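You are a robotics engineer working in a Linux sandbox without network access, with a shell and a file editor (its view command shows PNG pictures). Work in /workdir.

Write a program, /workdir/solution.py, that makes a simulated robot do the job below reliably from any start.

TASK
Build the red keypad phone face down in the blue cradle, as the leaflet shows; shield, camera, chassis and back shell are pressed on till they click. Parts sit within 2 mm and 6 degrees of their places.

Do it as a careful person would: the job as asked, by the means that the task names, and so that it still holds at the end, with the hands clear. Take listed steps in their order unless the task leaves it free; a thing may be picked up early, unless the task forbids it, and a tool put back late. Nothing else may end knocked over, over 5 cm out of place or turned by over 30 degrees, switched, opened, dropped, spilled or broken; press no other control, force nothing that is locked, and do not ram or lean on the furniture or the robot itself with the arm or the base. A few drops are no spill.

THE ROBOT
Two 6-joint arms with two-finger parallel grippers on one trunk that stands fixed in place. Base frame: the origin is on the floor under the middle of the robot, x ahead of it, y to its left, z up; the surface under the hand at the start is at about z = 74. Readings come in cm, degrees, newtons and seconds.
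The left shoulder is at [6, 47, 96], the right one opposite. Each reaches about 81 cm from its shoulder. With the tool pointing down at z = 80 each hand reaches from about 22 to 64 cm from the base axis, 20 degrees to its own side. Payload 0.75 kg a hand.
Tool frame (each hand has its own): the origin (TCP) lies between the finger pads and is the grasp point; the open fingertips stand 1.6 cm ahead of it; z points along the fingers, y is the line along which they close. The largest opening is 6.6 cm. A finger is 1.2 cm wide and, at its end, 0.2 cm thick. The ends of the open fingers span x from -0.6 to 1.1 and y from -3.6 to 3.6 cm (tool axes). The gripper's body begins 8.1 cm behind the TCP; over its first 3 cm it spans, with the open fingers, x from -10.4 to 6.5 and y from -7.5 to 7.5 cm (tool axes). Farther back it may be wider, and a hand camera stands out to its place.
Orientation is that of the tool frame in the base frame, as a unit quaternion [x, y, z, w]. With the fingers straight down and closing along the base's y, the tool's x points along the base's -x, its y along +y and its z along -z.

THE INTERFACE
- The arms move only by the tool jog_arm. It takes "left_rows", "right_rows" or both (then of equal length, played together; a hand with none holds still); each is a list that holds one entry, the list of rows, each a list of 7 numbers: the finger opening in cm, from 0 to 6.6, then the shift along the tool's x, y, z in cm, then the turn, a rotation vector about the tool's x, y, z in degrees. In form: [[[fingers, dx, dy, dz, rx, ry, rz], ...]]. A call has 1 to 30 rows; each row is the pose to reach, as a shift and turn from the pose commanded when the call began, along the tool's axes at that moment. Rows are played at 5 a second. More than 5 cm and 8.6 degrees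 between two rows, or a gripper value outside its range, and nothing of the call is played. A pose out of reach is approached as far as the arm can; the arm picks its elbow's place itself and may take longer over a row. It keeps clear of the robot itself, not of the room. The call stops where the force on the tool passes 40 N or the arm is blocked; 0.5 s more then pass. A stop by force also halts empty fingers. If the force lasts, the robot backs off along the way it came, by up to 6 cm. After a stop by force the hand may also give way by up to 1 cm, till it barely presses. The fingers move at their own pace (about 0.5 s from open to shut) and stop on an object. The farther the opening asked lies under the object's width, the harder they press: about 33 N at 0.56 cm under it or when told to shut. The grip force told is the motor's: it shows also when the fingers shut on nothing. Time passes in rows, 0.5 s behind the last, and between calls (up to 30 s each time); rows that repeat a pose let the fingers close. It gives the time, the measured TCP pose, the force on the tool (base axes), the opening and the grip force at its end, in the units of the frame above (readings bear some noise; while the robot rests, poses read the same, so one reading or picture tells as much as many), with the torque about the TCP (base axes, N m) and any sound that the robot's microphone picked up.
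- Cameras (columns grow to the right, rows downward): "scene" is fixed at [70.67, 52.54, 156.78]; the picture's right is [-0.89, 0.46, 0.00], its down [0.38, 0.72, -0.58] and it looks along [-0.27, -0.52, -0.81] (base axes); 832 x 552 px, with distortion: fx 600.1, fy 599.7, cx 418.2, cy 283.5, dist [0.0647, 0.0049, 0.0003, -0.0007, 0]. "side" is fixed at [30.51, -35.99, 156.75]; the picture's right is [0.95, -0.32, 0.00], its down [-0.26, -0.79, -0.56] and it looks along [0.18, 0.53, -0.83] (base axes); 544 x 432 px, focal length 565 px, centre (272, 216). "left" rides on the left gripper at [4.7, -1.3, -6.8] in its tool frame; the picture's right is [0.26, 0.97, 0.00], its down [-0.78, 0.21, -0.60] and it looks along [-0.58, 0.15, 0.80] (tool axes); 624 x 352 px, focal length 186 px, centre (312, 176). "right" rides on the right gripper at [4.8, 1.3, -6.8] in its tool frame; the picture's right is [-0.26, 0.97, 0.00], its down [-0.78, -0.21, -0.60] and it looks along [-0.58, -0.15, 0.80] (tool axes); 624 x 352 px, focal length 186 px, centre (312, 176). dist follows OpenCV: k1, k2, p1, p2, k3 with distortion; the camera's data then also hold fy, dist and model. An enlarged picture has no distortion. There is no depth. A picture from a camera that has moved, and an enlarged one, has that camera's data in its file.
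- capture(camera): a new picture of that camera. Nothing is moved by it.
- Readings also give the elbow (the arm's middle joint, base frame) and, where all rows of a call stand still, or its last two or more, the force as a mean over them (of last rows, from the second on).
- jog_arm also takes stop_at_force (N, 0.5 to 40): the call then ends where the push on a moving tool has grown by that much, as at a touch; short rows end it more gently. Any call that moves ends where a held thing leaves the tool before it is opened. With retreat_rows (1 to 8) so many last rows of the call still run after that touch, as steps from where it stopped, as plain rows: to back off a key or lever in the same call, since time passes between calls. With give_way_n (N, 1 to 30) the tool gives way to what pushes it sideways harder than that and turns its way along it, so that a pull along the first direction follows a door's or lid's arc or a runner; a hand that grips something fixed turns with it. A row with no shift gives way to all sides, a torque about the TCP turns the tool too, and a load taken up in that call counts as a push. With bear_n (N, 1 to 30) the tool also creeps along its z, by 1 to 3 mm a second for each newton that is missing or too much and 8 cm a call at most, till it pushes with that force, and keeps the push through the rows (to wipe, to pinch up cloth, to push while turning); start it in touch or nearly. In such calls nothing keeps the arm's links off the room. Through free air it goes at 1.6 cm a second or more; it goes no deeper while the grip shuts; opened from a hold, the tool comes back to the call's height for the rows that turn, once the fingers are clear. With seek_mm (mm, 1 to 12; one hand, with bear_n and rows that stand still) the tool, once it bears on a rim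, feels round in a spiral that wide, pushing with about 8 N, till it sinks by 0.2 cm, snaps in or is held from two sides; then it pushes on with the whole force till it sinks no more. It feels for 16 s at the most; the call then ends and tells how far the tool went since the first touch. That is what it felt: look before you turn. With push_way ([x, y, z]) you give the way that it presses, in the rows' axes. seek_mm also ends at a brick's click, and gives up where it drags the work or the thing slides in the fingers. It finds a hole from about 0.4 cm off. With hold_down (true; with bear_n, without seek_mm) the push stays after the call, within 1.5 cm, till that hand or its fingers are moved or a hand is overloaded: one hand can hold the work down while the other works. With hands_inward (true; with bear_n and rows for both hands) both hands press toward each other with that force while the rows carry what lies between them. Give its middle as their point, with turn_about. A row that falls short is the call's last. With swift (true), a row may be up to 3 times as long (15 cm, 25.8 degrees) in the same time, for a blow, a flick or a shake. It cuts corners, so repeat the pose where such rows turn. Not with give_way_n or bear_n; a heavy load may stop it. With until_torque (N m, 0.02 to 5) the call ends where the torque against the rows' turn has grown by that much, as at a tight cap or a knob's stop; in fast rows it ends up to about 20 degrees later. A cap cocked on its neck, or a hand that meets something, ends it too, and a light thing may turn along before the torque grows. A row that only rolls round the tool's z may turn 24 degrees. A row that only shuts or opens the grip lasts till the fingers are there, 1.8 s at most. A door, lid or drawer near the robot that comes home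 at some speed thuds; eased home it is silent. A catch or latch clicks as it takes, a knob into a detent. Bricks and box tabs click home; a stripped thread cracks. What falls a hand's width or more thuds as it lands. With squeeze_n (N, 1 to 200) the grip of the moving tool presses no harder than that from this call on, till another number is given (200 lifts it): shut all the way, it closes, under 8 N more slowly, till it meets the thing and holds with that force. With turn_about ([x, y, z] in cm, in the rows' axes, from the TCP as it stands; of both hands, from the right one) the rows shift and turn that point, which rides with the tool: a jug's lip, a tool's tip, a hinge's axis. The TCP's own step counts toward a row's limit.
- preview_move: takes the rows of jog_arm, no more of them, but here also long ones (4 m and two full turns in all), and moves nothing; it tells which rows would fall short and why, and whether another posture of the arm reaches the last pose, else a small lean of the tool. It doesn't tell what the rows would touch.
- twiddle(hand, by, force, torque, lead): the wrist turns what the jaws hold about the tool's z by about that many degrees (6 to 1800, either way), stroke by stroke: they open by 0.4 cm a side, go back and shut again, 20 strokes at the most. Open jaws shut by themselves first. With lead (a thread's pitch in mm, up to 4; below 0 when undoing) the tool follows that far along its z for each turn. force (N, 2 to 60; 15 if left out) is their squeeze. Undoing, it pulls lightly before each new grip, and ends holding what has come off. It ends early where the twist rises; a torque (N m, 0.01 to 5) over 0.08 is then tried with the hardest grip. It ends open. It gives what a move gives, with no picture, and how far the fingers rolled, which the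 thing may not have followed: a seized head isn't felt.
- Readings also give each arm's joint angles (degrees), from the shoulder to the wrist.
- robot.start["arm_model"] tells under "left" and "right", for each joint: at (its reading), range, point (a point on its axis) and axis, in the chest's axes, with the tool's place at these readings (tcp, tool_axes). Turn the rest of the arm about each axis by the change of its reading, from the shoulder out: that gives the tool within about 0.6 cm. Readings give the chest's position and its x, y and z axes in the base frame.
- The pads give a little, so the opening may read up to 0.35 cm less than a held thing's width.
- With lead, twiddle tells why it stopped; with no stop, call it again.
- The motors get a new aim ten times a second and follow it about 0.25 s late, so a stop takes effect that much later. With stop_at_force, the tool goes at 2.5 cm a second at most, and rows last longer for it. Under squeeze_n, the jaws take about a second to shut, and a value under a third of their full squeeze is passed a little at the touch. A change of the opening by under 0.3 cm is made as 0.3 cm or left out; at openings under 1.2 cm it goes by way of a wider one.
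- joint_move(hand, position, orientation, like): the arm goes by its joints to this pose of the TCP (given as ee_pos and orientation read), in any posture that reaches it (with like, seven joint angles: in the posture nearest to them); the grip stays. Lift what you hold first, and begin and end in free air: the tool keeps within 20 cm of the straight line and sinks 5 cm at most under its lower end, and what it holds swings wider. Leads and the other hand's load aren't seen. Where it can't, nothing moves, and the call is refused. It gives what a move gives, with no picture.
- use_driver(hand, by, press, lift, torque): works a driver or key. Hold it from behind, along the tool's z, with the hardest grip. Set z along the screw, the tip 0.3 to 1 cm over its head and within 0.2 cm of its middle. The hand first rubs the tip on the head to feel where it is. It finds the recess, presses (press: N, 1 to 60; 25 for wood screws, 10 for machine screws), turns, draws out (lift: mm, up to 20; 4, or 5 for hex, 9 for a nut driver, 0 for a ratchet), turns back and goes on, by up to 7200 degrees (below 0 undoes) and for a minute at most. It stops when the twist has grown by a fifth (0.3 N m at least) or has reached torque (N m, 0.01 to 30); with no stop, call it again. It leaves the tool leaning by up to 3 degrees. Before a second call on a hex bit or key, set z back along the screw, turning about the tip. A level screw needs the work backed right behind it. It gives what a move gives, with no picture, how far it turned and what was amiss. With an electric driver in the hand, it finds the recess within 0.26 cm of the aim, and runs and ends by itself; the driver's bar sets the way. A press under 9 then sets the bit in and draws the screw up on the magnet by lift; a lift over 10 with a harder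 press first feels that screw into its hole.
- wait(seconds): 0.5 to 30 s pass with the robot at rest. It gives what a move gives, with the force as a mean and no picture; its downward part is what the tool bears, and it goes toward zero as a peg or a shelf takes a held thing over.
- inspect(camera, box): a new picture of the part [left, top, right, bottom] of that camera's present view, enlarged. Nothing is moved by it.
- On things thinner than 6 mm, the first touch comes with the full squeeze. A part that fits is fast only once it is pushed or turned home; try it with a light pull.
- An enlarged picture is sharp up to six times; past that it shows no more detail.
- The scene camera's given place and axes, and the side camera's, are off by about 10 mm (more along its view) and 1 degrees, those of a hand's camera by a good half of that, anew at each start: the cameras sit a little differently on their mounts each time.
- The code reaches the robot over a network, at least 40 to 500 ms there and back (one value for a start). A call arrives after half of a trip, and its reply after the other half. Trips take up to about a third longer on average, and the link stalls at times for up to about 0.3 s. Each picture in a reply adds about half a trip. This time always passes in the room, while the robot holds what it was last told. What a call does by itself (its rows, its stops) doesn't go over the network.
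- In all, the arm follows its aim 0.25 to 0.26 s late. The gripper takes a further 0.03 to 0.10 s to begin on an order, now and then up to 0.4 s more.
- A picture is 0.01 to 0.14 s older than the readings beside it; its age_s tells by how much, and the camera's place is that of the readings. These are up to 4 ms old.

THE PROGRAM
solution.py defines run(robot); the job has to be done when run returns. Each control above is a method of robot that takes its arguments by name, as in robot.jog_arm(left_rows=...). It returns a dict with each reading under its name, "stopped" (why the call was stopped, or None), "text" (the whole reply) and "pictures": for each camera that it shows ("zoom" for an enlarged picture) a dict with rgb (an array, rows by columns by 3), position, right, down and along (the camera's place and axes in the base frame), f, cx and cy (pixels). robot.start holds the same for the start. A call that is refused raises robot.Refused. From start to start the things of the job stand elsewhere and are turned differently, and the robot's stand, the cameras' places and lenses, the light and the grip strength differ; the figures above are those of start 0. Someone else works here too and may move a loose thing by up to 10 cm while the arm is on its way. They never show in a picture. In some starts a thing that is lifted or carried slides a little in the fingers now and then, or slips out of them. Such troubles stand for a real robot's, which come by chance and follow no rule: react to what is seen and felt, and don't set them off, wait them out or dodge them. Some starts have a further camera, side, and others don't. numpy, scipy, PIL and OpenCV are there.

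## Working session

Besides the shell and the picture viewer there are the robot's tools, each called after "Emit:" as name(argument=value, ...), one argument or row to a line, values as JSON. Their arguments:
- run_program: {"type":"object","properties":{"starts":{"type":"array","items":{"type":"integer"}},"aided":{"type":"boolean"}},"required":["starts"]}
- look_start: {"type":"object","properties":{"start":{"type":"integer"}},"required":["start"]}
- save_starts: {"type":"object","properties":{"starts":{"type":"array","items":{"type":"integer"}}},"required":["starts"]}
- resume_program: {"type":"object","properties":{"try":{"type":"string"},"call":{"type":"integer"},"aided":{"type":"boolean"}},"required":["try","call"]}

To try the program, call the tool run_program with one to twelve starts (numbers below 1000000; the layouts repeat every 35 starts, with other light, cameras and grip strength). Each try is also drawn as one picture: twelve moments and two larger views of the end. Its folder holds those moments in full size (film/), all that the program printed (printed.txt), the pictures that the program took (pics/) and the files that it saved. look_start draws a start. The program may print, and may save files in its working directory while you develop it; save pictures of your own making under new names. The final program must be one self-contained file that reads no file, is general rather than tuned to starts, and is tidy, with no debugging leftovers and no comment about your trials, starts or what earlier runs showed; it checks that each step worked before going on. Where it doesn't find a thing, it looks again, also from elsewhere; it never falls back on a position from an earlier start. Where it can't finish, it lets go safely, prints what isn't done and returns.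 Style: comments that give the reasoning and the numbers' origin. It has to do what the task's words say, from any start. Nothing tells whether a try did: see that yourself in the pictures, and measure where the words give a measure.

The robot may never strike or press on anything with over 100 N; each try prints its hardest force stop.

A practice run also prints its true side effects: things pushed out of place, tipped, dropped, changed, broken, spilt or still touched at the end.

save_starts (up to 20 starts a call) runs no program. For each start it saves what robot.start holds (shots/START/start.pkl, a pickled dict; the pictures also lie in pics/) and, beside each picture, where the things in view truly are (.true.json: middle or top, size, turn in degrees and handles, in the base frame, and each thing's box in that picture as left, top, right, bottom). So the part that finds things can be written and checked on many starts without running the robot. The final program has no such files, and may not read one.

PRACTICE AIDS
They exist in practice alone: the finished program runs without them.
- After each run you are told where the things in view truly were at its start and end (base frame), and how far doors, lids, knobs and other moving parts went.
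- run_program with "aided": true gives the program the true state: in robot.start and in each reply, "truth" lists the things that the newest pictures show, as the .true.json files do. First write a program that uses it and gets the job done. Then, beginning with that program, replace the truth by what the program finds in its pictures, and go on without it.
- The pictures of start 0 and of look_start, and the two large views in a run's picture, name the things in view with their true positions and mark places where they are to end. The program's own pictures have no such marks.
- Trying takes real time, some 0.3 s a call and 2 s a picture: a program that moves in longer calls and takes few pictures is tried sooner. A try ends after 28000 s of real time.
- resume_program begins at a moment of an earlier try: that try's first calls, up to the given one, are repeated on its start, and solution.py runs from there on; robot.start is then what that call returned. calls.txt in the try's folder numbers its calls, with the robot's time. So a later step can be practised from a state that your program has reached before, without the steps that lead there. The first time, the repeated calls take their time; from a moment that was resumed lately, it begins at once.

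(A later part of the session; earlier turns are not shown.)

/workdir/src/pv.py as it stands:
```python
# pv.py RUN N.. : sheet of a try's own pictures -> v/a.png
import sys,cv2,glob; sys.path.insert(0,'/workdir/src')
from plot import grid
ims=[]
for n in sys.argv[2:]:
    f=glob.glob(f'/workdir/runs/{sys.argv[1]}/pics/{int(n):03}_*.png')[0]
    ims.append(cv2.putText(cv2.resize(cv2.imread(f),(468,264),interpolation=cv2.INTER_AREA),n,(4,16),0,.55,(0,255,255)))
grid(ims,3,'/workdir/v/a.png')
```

View /workdir/v/a.png

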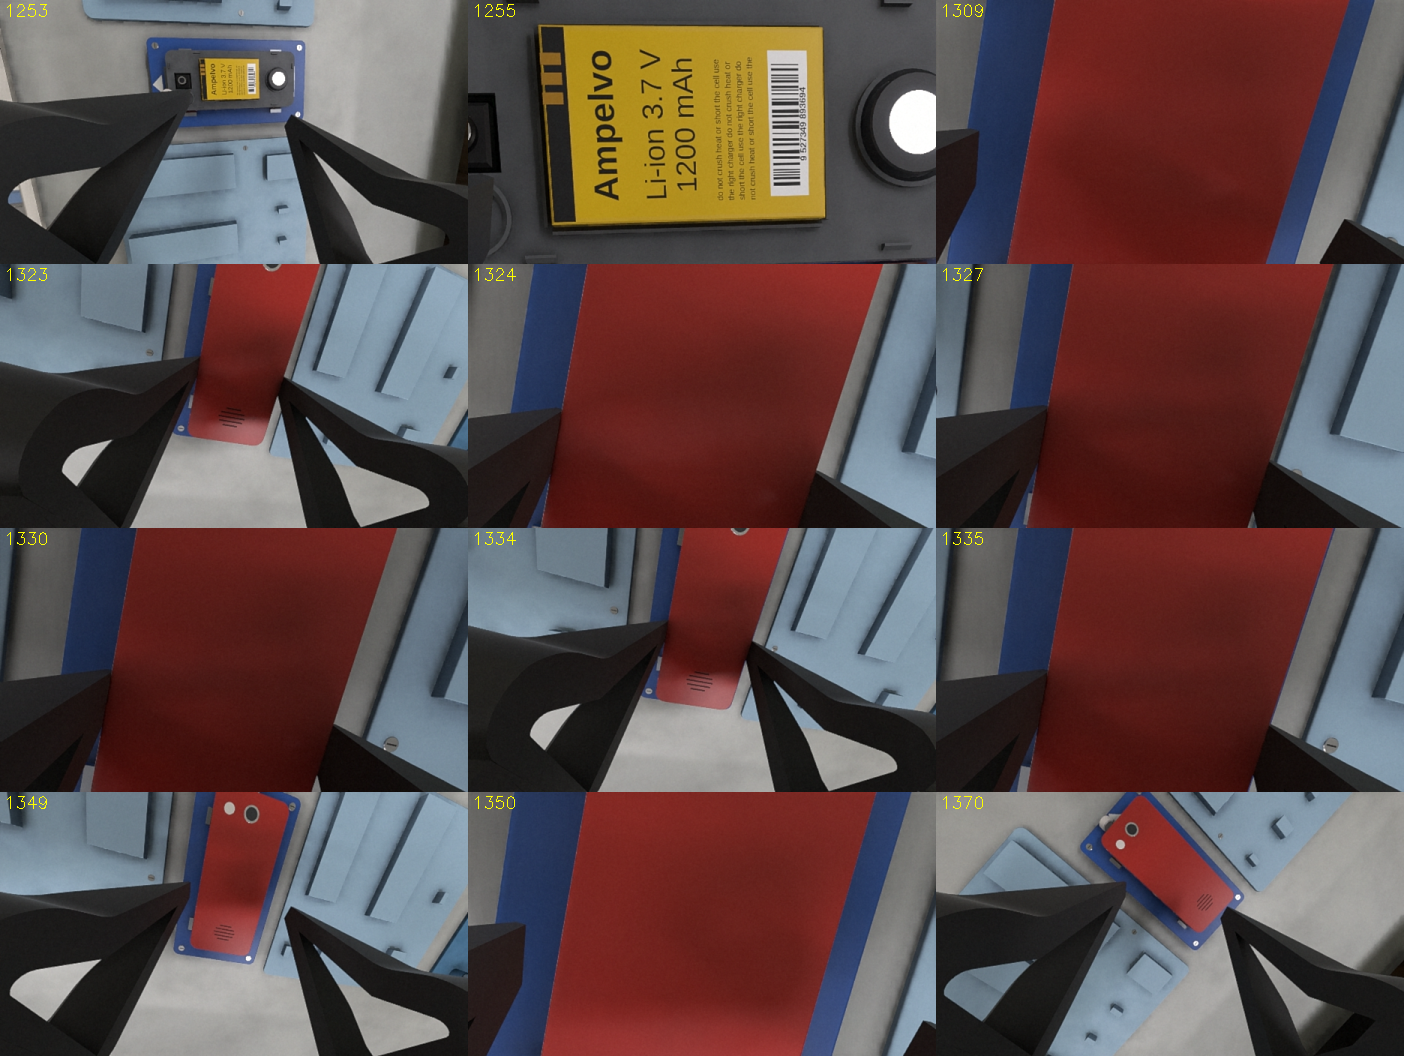

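```bash
cd /workdir; ls runs/045_start2107/pics/*.png | xargs -n1 basename | sed 's/.png//; s/_left/L/; s/_right/R/' | grep -v zoom | sort -n | tr '\n' ' ' | tail -c 400; python3 src/pv.py 045_start2107 1188 1207 1226 1250 1258 1259 1280 1288 1298 1304 1305 1308
```

```text
6L 930L 933L 942L 946L 949L 953L 975L 980R 983R 993R 997R 1000R 1004R 1022R 1025R 1029R 1042R 1053R 1056R 1061R 1074R 1088R 1103R 1106R 1122R 1136R 1143R 1149L 1152L 1161L 1164L 1167L 1172L 1180L 1185L 1188L 1201L 1204L 1207L 1220L 1223L 1226L 1233L 1242L 1250L 1253L 1254L 1256L 1258L 1260L 1265R 1268R 1277R 1280R 1283R 1288R 1298R 1304L 1308L 1323L 1326L 1329L 1334L 1349L 1353L 1367L 1370L 1371L 
```

View /workdir/v/a.png

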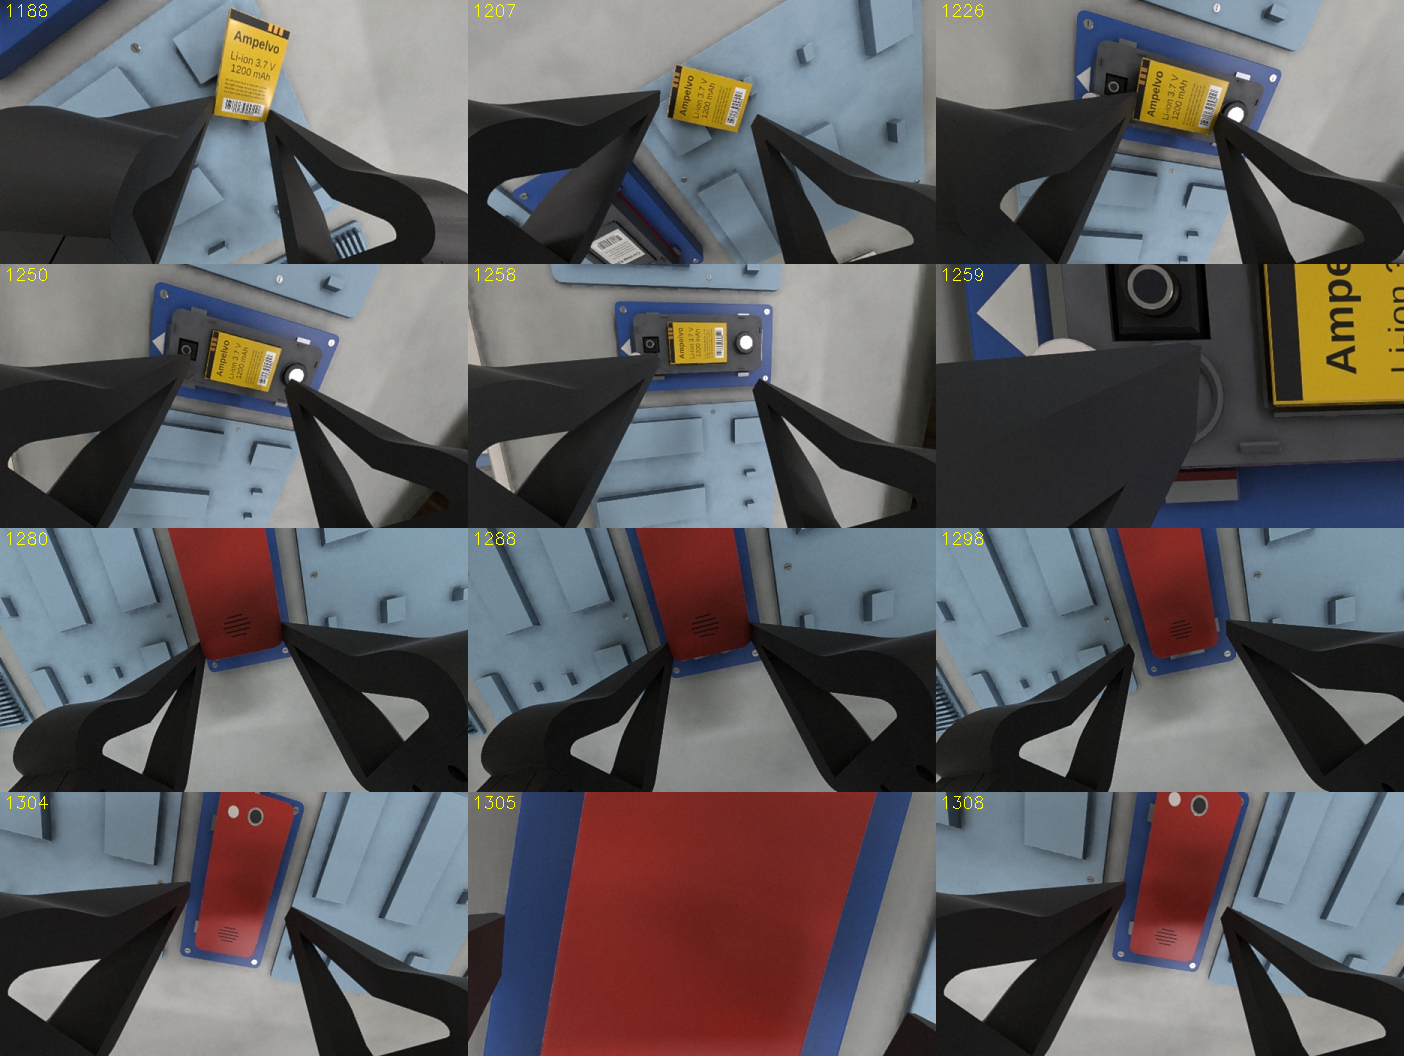

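```bash
cd /workdir && ls && wc -l src/[a-h]_*.py
```

```text
build.py
data
final_v1.py
lg.sh
mk.py
pics
py
runs
shots
solution.py
src
src_bak1
src_bak2
src_bak3
src_bak4
src_bak5
src_bak6
src_bak7
src_bak8
src_bak9
start0
v
   218 src/a_geometry.py
   190 src/b_models.py
   171 src/c_vision.py
   328 src/d_arm.py
   185 src/e_space.py
   401 src/f_scene.py
   267 src/g_plan.py
   406 src/h_job.py
  2166 total
```

```bash
cd /workdir && cat src/h_job.py
```

```text
from g_plan import *

# ------------------------------------------------------------------ the job

HOVER = 3.0  # height from which a part or its place is first looked at closely
PRESSES = (12, 20, 27, 33)  # N, in turn; push fits take 6 to 30, and the robot stops at 40
# Where to aim, try by try, beside a place. If a part catches three times, the place may be seen a little off.
ASIDE = 0.08 * vector([0, 0, 0, 1, 0, -1, 0, 0], [0, 0, 0, 0, 1, 0, -1, 0], 0)
SQUEEZE = 14  # N; the parts weigh a few grams, and the pads sink in under a hard grip


class Builder:
    def __init__(self, robot):
        left, right = Arm(robot, "left"), Arm(robot, "right")
        left.other, right.other = right, left
        self.scene, self.arms = Scene(), [left, right]
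        self.active = None  # the arm that is over the bench; the other one is parked
        self.taken_from, self.hold_seen, self.empty_grips = None, False, 0

    # ---- getting about

    @staticmethod
    def parking(arm):
        """A pose of the base frame, high and near the shoulder, that leaves the bench to the other arm."""
        return pose(place=arm.linkage.shoulder + [19, -5 * arm.side, 6]) @ DOWN

    def travel(self, arm, joints):
        """Go by the joints, lifted just enough to clear everything, so that a part that slips has a short fall."""
        if self.active not in (None, arm):
            self.park()
        self.active = arm
        relief = Relief(self.scene.things(), 1.2)
        if arm.opening == 0 and not arm.held:
            arm.grip(arm.gap + 0.5)
        # Among the parts there is no room to open the fingers wide.
        if arm.adrift or (not arm.held and relief.depth(arm.tool, finger_points(arm.gap, OPEN)) > -0.3):
            arm.straight(above(arm.tool, 2.5))
        if arm.adrift:
            arm.jump(above(arm.command, 1))
        arm.opening = 0 if arm.held else OPEN
        tools = arm.tool_at(np.linspace(arm.joints, joints, 25))
        points = [BODY_POINTS, finger_points(arm.gap, arm.gap if arm.held else OPEN)[::4]]
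        if arm.held:
            points.append(carry(arm.held.grip, arm.held.feet[::3]))
        lift = relief.depth(tools, np.vstack(points)) + 2
        # Rise and sink at 45 degrees at most between neighbouring points.
        lift = np.clip(np.max(lift - length(tools[:, None, :3, 3] - tools[:, :3, 3]), 1), 0, 25)
        up, down = above(tools[0], np.linspace(0, lift[0], 4)), above(tools[-1], np.linspace(lift[-1], 0, 4))
        path = arm.joints_for(np.vstack([up[1:], above(tools, lift), down[1:]]))
        arm.follow(np.clip(path, *(arm.linkage.limits + [1, -1]).T), 1.8 if arm.held else 2.5)

    def park(self):
        arm = self.active
        if arm and arm.fixes:
            self.travel(arm, arm.linkage.backward(self.parking(arm)))
        elif arm:
            arm.jump(self.parking(arm))
        self.active = None

    @staticmethod
    def insist(step, *arguments):
        """Do a step, afresh if the robot has cut a move short."""
        for _ in range(3):
            with suppress(Stopped):
                return step(*arguments)
        raise Trouble("the arm keeps meeting something")

    # ---- finding things

    def find_bench(self, arm):
        """Calibrate an arm's camera, and find the bench from high above with it."""
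        self.park()
        self.active, arm.base = arm, shift(48, 4, 74)  # the middle of the stretch of table that both arms reach
        for x, y, way in ((33, 12, 0), (36, 18, -15), (30, 6, 15), (38, 8, 0), (33, 22, -25)):
            arm.jump(shift(x, y * arm.side, 103) @ leaning(180 + way * arm.side, -36))
            arm.calibrated = arm.calibrated or calibrate_mount(arm)
            if arm.calibrated and self.scene.look(arm):
                return
        raise Trouble(f"the {arm.hand} camera does not find the cradle")

    def view(self, point, distance=17, whim=0.0):
        """Look at a point of the scene with whichever arm suits; gives the arm and its pictures, if any."""
        planner = Planner(self.scene, None)
        offers = [(*planner.viewpoint(arm, point, distance, whim), arm) for arm in self.arms if arm.fixes]
        cost, tool, arm = min(offers, key=lambda offer: offer[0] + 2 * (offer[2] is not self.active))
        if not np.isfinite(cost):
            return arm, None
        self.travel(arm, arm.joints_for(tool))
        return arm, self.scene.look(arm)

    def sight(self, part, point, distance, whim):
        arm, pictures = self.view(point, distance, whim)
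        return bool(pictures) and self.scene.find(arm, part, pictures[0])

    def hunt(self, part, everywhere=True):
        """Find a part: first where it was last, then all over the bench, and once more from other sides."""
        last = part.centre() * [1, 1, 0] + MAT * UP
        stations = lattice([-15, -5, 6], np.arange(-24, 25, 12), [MAT])
        stations = stations[np.argsort(length(stations - last))]
        views = [(last, 17, 0), (last, 14, 3)]
        if everywhere:
            views += [(point, distance, whim) for distance, whim in ((17, 0), (15, 3)) for point in (*stations, last)]
        for point, distance, whim in views:
            # What shows poorly, or far from the middle of the view, must show again in a view of its own.
            if self.sight(part, point, distance, whim) and (
                    self.scene.shares[part] > 0.6 and length((part.centre() - point)[:2]) < 4 - 2 * part.covers
                    or self.sight(part, part.centre(), 15, 1)):
                return
        if everywhere:
            raise Trouble(f"the {part.name} is nowhere to be seen")

    def survey(self):
        """Find every part. Large ones come first, so that they aren't mistaken for small ones of their colour."""
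        parts = sorted(self.scene.parts, key=lambda part: -part.size[0] * part.size[1])
        for arm in self.arms:
            self.insist(arm.jump, self.parking(arm))
        for arm in self.arms[::-1]:
            self.insist(self.find_bench, arm)
            for part in parts:
                if not part.known and part.pose[1, 3] * arm.side > 0:
                    self.insist(self.hunt, part, False)
        for part in parts:
            if not part.known:
                self.insist(self.hunt, part)

    def check(self, arm, part, across=None):
        """A close look at a part; if it isn't quite where it should be, search around there. False if it isn't seen."""
        part.known = True
        pictures = self.scene.look(arm, part.centre(), across or 2.2 + 0.6 * part.size[1])
        if pictures and self.scene.shares.get(part, 0) < 0.75:
            self.scene.refind(arm, part, pictures)
        if pictures and part is not arm.held:
            self.scene.review(arm, part, pictures)
        # With the right pose 0.6 to 0.85 of a part's edges are found, with a wrong one seldom more than a third.
        seen = bool(pictures) and self.scene.shares.get(part, 1) > 0.45
        part.known = seen or part is arm.held
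        # A light host can be knocked out of its place. A cover hides too much of its host to tell.
        if pictures and not part.covers and in_cradle(part.centre()) and self.scene.shares.get(part.host, 1) < 0.3:
            part.host.known = False
        return seen

    # ---- fine moves

    @staticmethod
    def line_up(arm, tool, within):
        """Come down to 1.3 cm over a pose, again if need be, till the tool is turned as wanted, within degrees."""
        for attempt in range(4):
            if attempt:
                arm.straight(above(tool, 2.5))
            arm.straight(above(tool, 1.3))
            if length(difference(tool, arm.tool)[3:]) < within:
                return

    @staticmethod
    def sink(arm, tool, heights, within):
        """Go down over a pose by fine moves. At the last height, go on till the fingertips are within so many cm.
        False if they stay much farther off."""
        goals = carry(tool, TIP) + np.outer([*heights, *heights[-1:] * 9], UP)
        for number, goal in enumerate(goals):
            miss = (carry(arm.tool, TIP) - goal) / (within * np.array([1, 1, 1.5 + 0.3 * heights[-1] / within]))
            repeats = number - len(heights)
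            if repeats >= 0 and length(miss) < 1 + 0.12 * repeats:
                return True
            arm.edge(goal, upright=np.clip(0.6 + 0.3 * repeats, 0.6, 2))
        return length(carry(arm.tool, TIP) - goals[-1]) < 3 * within

    @staticmethod
    def land(arm, tool, within):
        """Go down the last bit to a pose at which the held part touches. False if it has caught on something."""
        for height in (0.1, -0.02, -0.02, -0.04):
            arm.edge(carry(tool, TIP) + height * UP, touching=True)
            miss = carry(arm.tool, TIP) - carry(tool, TIP)
            if miss[2] < 0.06 and length(miss[:2]) < within:
                return True
        # The lowest wall of a pocket is 1.3 mm high.
        return miss[2] < (0.12 if length(miss[:2]) > within else 0.18)

    # ---- handling

    def pick(self, arm, part, grasp):
        """Take a part and lift it, unless it isn't where the grasp was planned for or the fingers close on it badly."""
        planned, width, square = part.pose, float(grip_width(part, grasp)), is_square(part, grasp)
        self.travel(arm, arm.joints_for(above(part.pose @ grasp, HOVER)))
        for stage in range(2):
            seen = self.check(arm, part)
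            if not seen or length(carry(part.pose, part.hull) - carry(planned, part.hull)).max() > 0.25 + 0.02 * width:
                return
            if stage == 0:
                planner, tool = Planner(self.scene, part), part.pose @ grasp
                spare = planner.spare(planner.roomy, tool, width, (1.1, 0.8, 0.55), 0)
                arm.opening = min(width + spare, OPEN)
                self.line_up(arm, tool, 1.0)
        # Fingers that have shut on nothing were too high.
        tool = above(part.pose @ grasp, -0.04 * min(self.empty_grips, 3))
        if not self.sink(arm, tool, (0.6, 0.2, 0), 0.05):
            return
        arm.grip(0, 1.2, squeeze_n=SQUEEZE)
        self.empty_grips = self.empty_grips + 1 if arm.gap < 0.12 else 0
        # Under this squeeze the opening reads 0.03 to 0.15 cm less than the part's width.
        sunk = (carry(tool, TIP) - carry(arm.tool, TIP))[2]
        if not (width - 0.35 if square else 0.12) < arm.gap < width + 0.08 or sunk > 0.17:
            return
        # The fingers centre the part between them and turn it square to their tips.
        grip = inverse(arm.tool) @ part.pose
        skew = square * np.degrees((grip[:3, :3] @ grasp[:3, 1])[0])
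        grip = nudged(grip, [0, -carry(grip, part.body.middle)[1], 0, 0, 0, skew], TIP)
        tool, part.known, self.taken_from = arm.tool, False, arm.tool @ grip
        # A hand that stays down has hold of something fixed as well.
        for height in (1.5, 2.5):
            arm.straight(above(tool, height))
            if arm.gap > 0.1 and arm.tool[2, 3] > tool[2, 3] + 0.5:
                arm.held, part.grip = part, grip
                part.spread = self.scene.LOOSE / (4 if square else 1)
                self.in_hand(arm)
                return

    def in_hand(self, arm, across=None):
        """Look at the held part, which updates its pose in the fingers. False if it isn't seen there."""
        arm.riders(arm.tool)
        self.hold_seen = self.check(arm, arm.held, across)
        return self.hold_seen

    def aim(self, arm, place, planned):
        """Look at the held part and at the pose that place() gives for it. Gives the tool pose that takes it there,
        raised till the fingers have room. Raises Stopped if the hold, the place or the reach is not as planned."""
        part, seen, welcome = arm.held, self.hold_seen, arm.held.welcome()
        lost = self.in_hand(arm, 3 + 0.6 * part.size[1]) < seen or part.welcome() < welcome
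        slip, tool = difference(part.grip, planned), place() @ inverse(part.grip)
        if lost or length(slip[:3]) > 0.3 or length(slip[3:]) > 6 or arm.room(tool) < 0:
            raise Stopped
        # Fingers that open against its rim jolt the housing. A flat part falls true, so it can be let go 1 mm higher.
        planner, extra = Planner(self.scene, part), 0.1 * part.flat
        return above(tool, np.clip(planner.overlap(planner.tight, tool[None], [arm.gap])[0] + extra, 0, 0.3 + extra))

    def lower(self, arm, place, precise):
        """Bring the held part down to a pose, afresh if it catches on something."""
        part, planned = arm.held, arm.held.grip
        clear = 0.55 if part.covers else 0.3  # the pins and the cradle's guides stand 0.4 high, the pockets' walls 0.2
        within = 0.6 if precise and not part.small else 1.2
        self.travel(arm, arm.joints_for(above(place() @ inverse(planned), HOVER)))
        for attempt, aside in enumerate(ASIDE if precise else ASIDE[:1]):
            if attempt:
                arm.straight(above(arm.tool, clear + 0.1), 0.5)
            tool = self.aim(arm, place, planned)
            # A part that has caught on something may have tilted in the fingers.
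            if not attempt or length(difference(tool, arm.tool)[3:]) > 2 * within:
                self.line_up(arm, tool, within)
                if precise:
                    self.sink(arm, self.aim(arm, place, planned), (clear + 0.6, clear + 0.35), 0.1)
                tool = self.aim(arm, place, planned)
            # What is left of the tool's turn can't be mended now, so aim the part's middle rather than the fingertips.
            turned = arm.tool[:3, :3]
            tool = pose(turned, carry(tool @ part.grip, part.middle) - turned @ carry(part.grip, part.middle) + aside)
            self.sink(arm, tool, (clear + 0.15, clear), 0.035 if precise else 0.2)
            if self.land(arm, tool, 0.1 if precise else 0.5):
                if not (part.flat and precise):
                    return
                # A flat part sinks too little into its place for the arm to tell, but it can be seen to fit.
                self.aim(arm, place, planned)
                if np.abs(part.offset()[:2]).max() < 0.055:
                    return

    def put(self, arm, place, precise):
        """Lower the held part to a pose and let it go; place gives the pose, which follows the latest look."""
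        part = arm.held
        self.lower(arm, place, precise)
        planner, width = Planner(self.scene, part), grip_width(part, inverse(part.grip))
        spare = planner.spare(planner.tight, arm.tool, width, (0.8, 0.55), 0.08 if part.flat else 0.03)
        arm.release()
        arm.grip(max(width + spare, arm.gap + SPARE + 0.1))
        if arm.gap < arm.opening - 0.15:
            # Fingers that have opened against walls would lift them.
            arm.grip((width + arm.gap) / 2)
        arm.straight(above(arm.tool, 2.0), 0.5)
        arm.grip(min(width + 2.5, OPEN))
        # A part that neither is in its place nor shows plainly is sought afresh, from another side.
        part.spread = self.scene.LOOSE
        part.known = precise and self.check(arm, part) and (
            part.seated(0.22 if part.clicks else 0.11) or (self.scene.shares.get(part, 0) > 0.75 and not part.small))

    def deliver(self, arm, bearable):
        """Put the held part in its place (True) or, if this hold won't do for that, where it can be taken afresh."""
        part = arm.held
        planner, grasp = Planner(self.scene, part), inverse(part.grip)[None]
        (cost,), (offer,) = planner.seating(arm, grasp, 0.3)
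        if self.hold_seen and part.welcome() and cost < bearable:
            self.put(arm, lambda: part.goal() @ offer, True)
            return True
        spot = planner.detour(self.arms, [(arm, grasp, np.zeros(1))])[3]
        self.put(arm, lambda: self.taken_from if spot is None else spot, False)
        return False

    def press(self, part):
        """Press on the middle of a part with the shut fingertips till it clicks."""
        top = part.high * UP
        point = carry(part.pose, top)
        arm, tool, edge = Planner(self.scene, part).push(self.arms, point)
        self.travel(arm, arm.joints_for(above(tool, HOVER)))
        if not (self.check(arm, part) and part.welcome() and part.seated(0.3, 5)):
            return
        arm.opening = 0
        tool = pose(place=carry(part.pose, top) - point) @ tool
        self.line_up(arm, tool, 2)
        part.known = False
        if self.sink(arm, tool, (0.6, 0.25), 0.07):
            arm.edge(carry(tool, TIP), touching=True)
            arm.bear_down(edge, PRESSES, max(self.clicks_lacking(part), 1))
        arm.straight(above(arm.tool, 3))
        arm.grip(OPEN)
        part.spread = self.scene.LOOSE
        self.check(arm, part)

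    # ---- fitting

    def clicks_lacking(self, part):
        """How many of the push fits up to this part have not been heard to go home, or have popped out since."""
        parts = self.scene.parts
        return sum(each.clicks for each in parts[:parts.index(part) + 1]) - sum(arm.snaps for arm in self.arms)

    def fit(self, part):
        """Bring one part into its place. Each round goes on from what is known of the part by then."""
        tried, puts, presses, lacking = [], 0, 0, 1
        for _ in range(70):
            # The more holds have failed, the more awkward a direct way to the place may be.
            bearable = 9 + 3 * len(tried)
            with suppress(Stopped):
                if self.active and self.active.held:
                    puts += self.deliver(self.active, bearable)
                elif part.clicks and self.clicks_lacking(part) < (lacking if presses > 1 else 1):
                    return self.scene.assume_seated(part)
                elif not part.welcome():
                    self.refit(part.host)
                    part.known &= not in_cradle(part.centre())
                elif not part.known:
                    self.hunt(part)
                elif not part.clicks and (part.passable() if part.fitted or puts > 2 else part.seated(0.11)):
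                    return
                elif part.clicks and part.seated(0.3, 3.3 if puts < 4 else 5) and presses < 2:
                    presses, lacking = presses + 1, lacking if presses else self.clicks_lacking(part)
                    self.press(part)
                else:
                    tried, presses = tried + [Planner(self.scene, part).first_hold(self.arms, tried, bearable)], 0
                    self.pick(tried[-1][0], part, tried[-1][1])
                    # Holds that keep failing may rest on a wrong reading of how the part lies.
                    part.known &= bool(self.active.held or len(tried) % 2)
        raise Trouble(f"the {part.name} does not go into its place")

    def refit(self, part):
        """Seek a part that seems to have left its place and bring it back, together with all that sits in it.
        A part that has clicked home moves only with its host."""
        while part.clicks:
            part = part.host
        riders = [each for each in self.scene.parts if each.fitted and part in each.seats()]
        for each in (part, *riders):
            each.known = False
        part.load(riders)
        self.fit(part)
        part.load([])
        for rider in riders:
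            self.scene.assume_seated(rider)

    def confirm(self, parts):
        """Look whether parts are still in their places. Gives the first one that isn't, if any."""
        arm = self.view(2 * UP, 15)[0]
        return next((part for part in parts if not (self.check(arm, part) and part.passable())), None)

    def secure(self, parts):
        """Before parts get covered, see to it that all of them are in place and that none has popped out."""
        loose = [part for part in parts if not (part.clicks and part.small)]
        while loose and (stray := self.insist(self.confirm, loose)):
            self.refit(stray)
            loose = loose[loose.index(stray) + 1:]
        for part in parts:
            if part.clicks and part.small and self.clicks_lacking(parts[-1]) > 0:
                self.insist(self.press, part)

    def build(self):
        self.survey()
        bare = []
        for part in self.scene.parts:
            if part.covers:
                self.secure(bare)
                bare = []
            self.fit(part)
            part.fitted = True
            bare.append(part)
        self.secure(bare)
        if self.clicks_lacking(bare[-1]) > 0:
            raise Trouble("one of the push fits has come loose again")

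    def finish(self):
        """Put back a part that is still held, and take the hand away."""
        while self.active and self.active.held:
            self.put(self.active, lambda: self.taken_from, False)
        self.park()


def run(robot):
    builder = Builder(robot)
    try:
        builder.build()
    except (Trouble, robot.Refused) as trouble:
        missing = ", ".join(part.name for part in builder.scene.parts if not part.fitted)
        print(f"Not finished: {trouble}." + f" Not fitted: {missing}." * bool(missing))
    with suppress(Trouble, robot.Refused):
        builder.insist(builder.finish)
```

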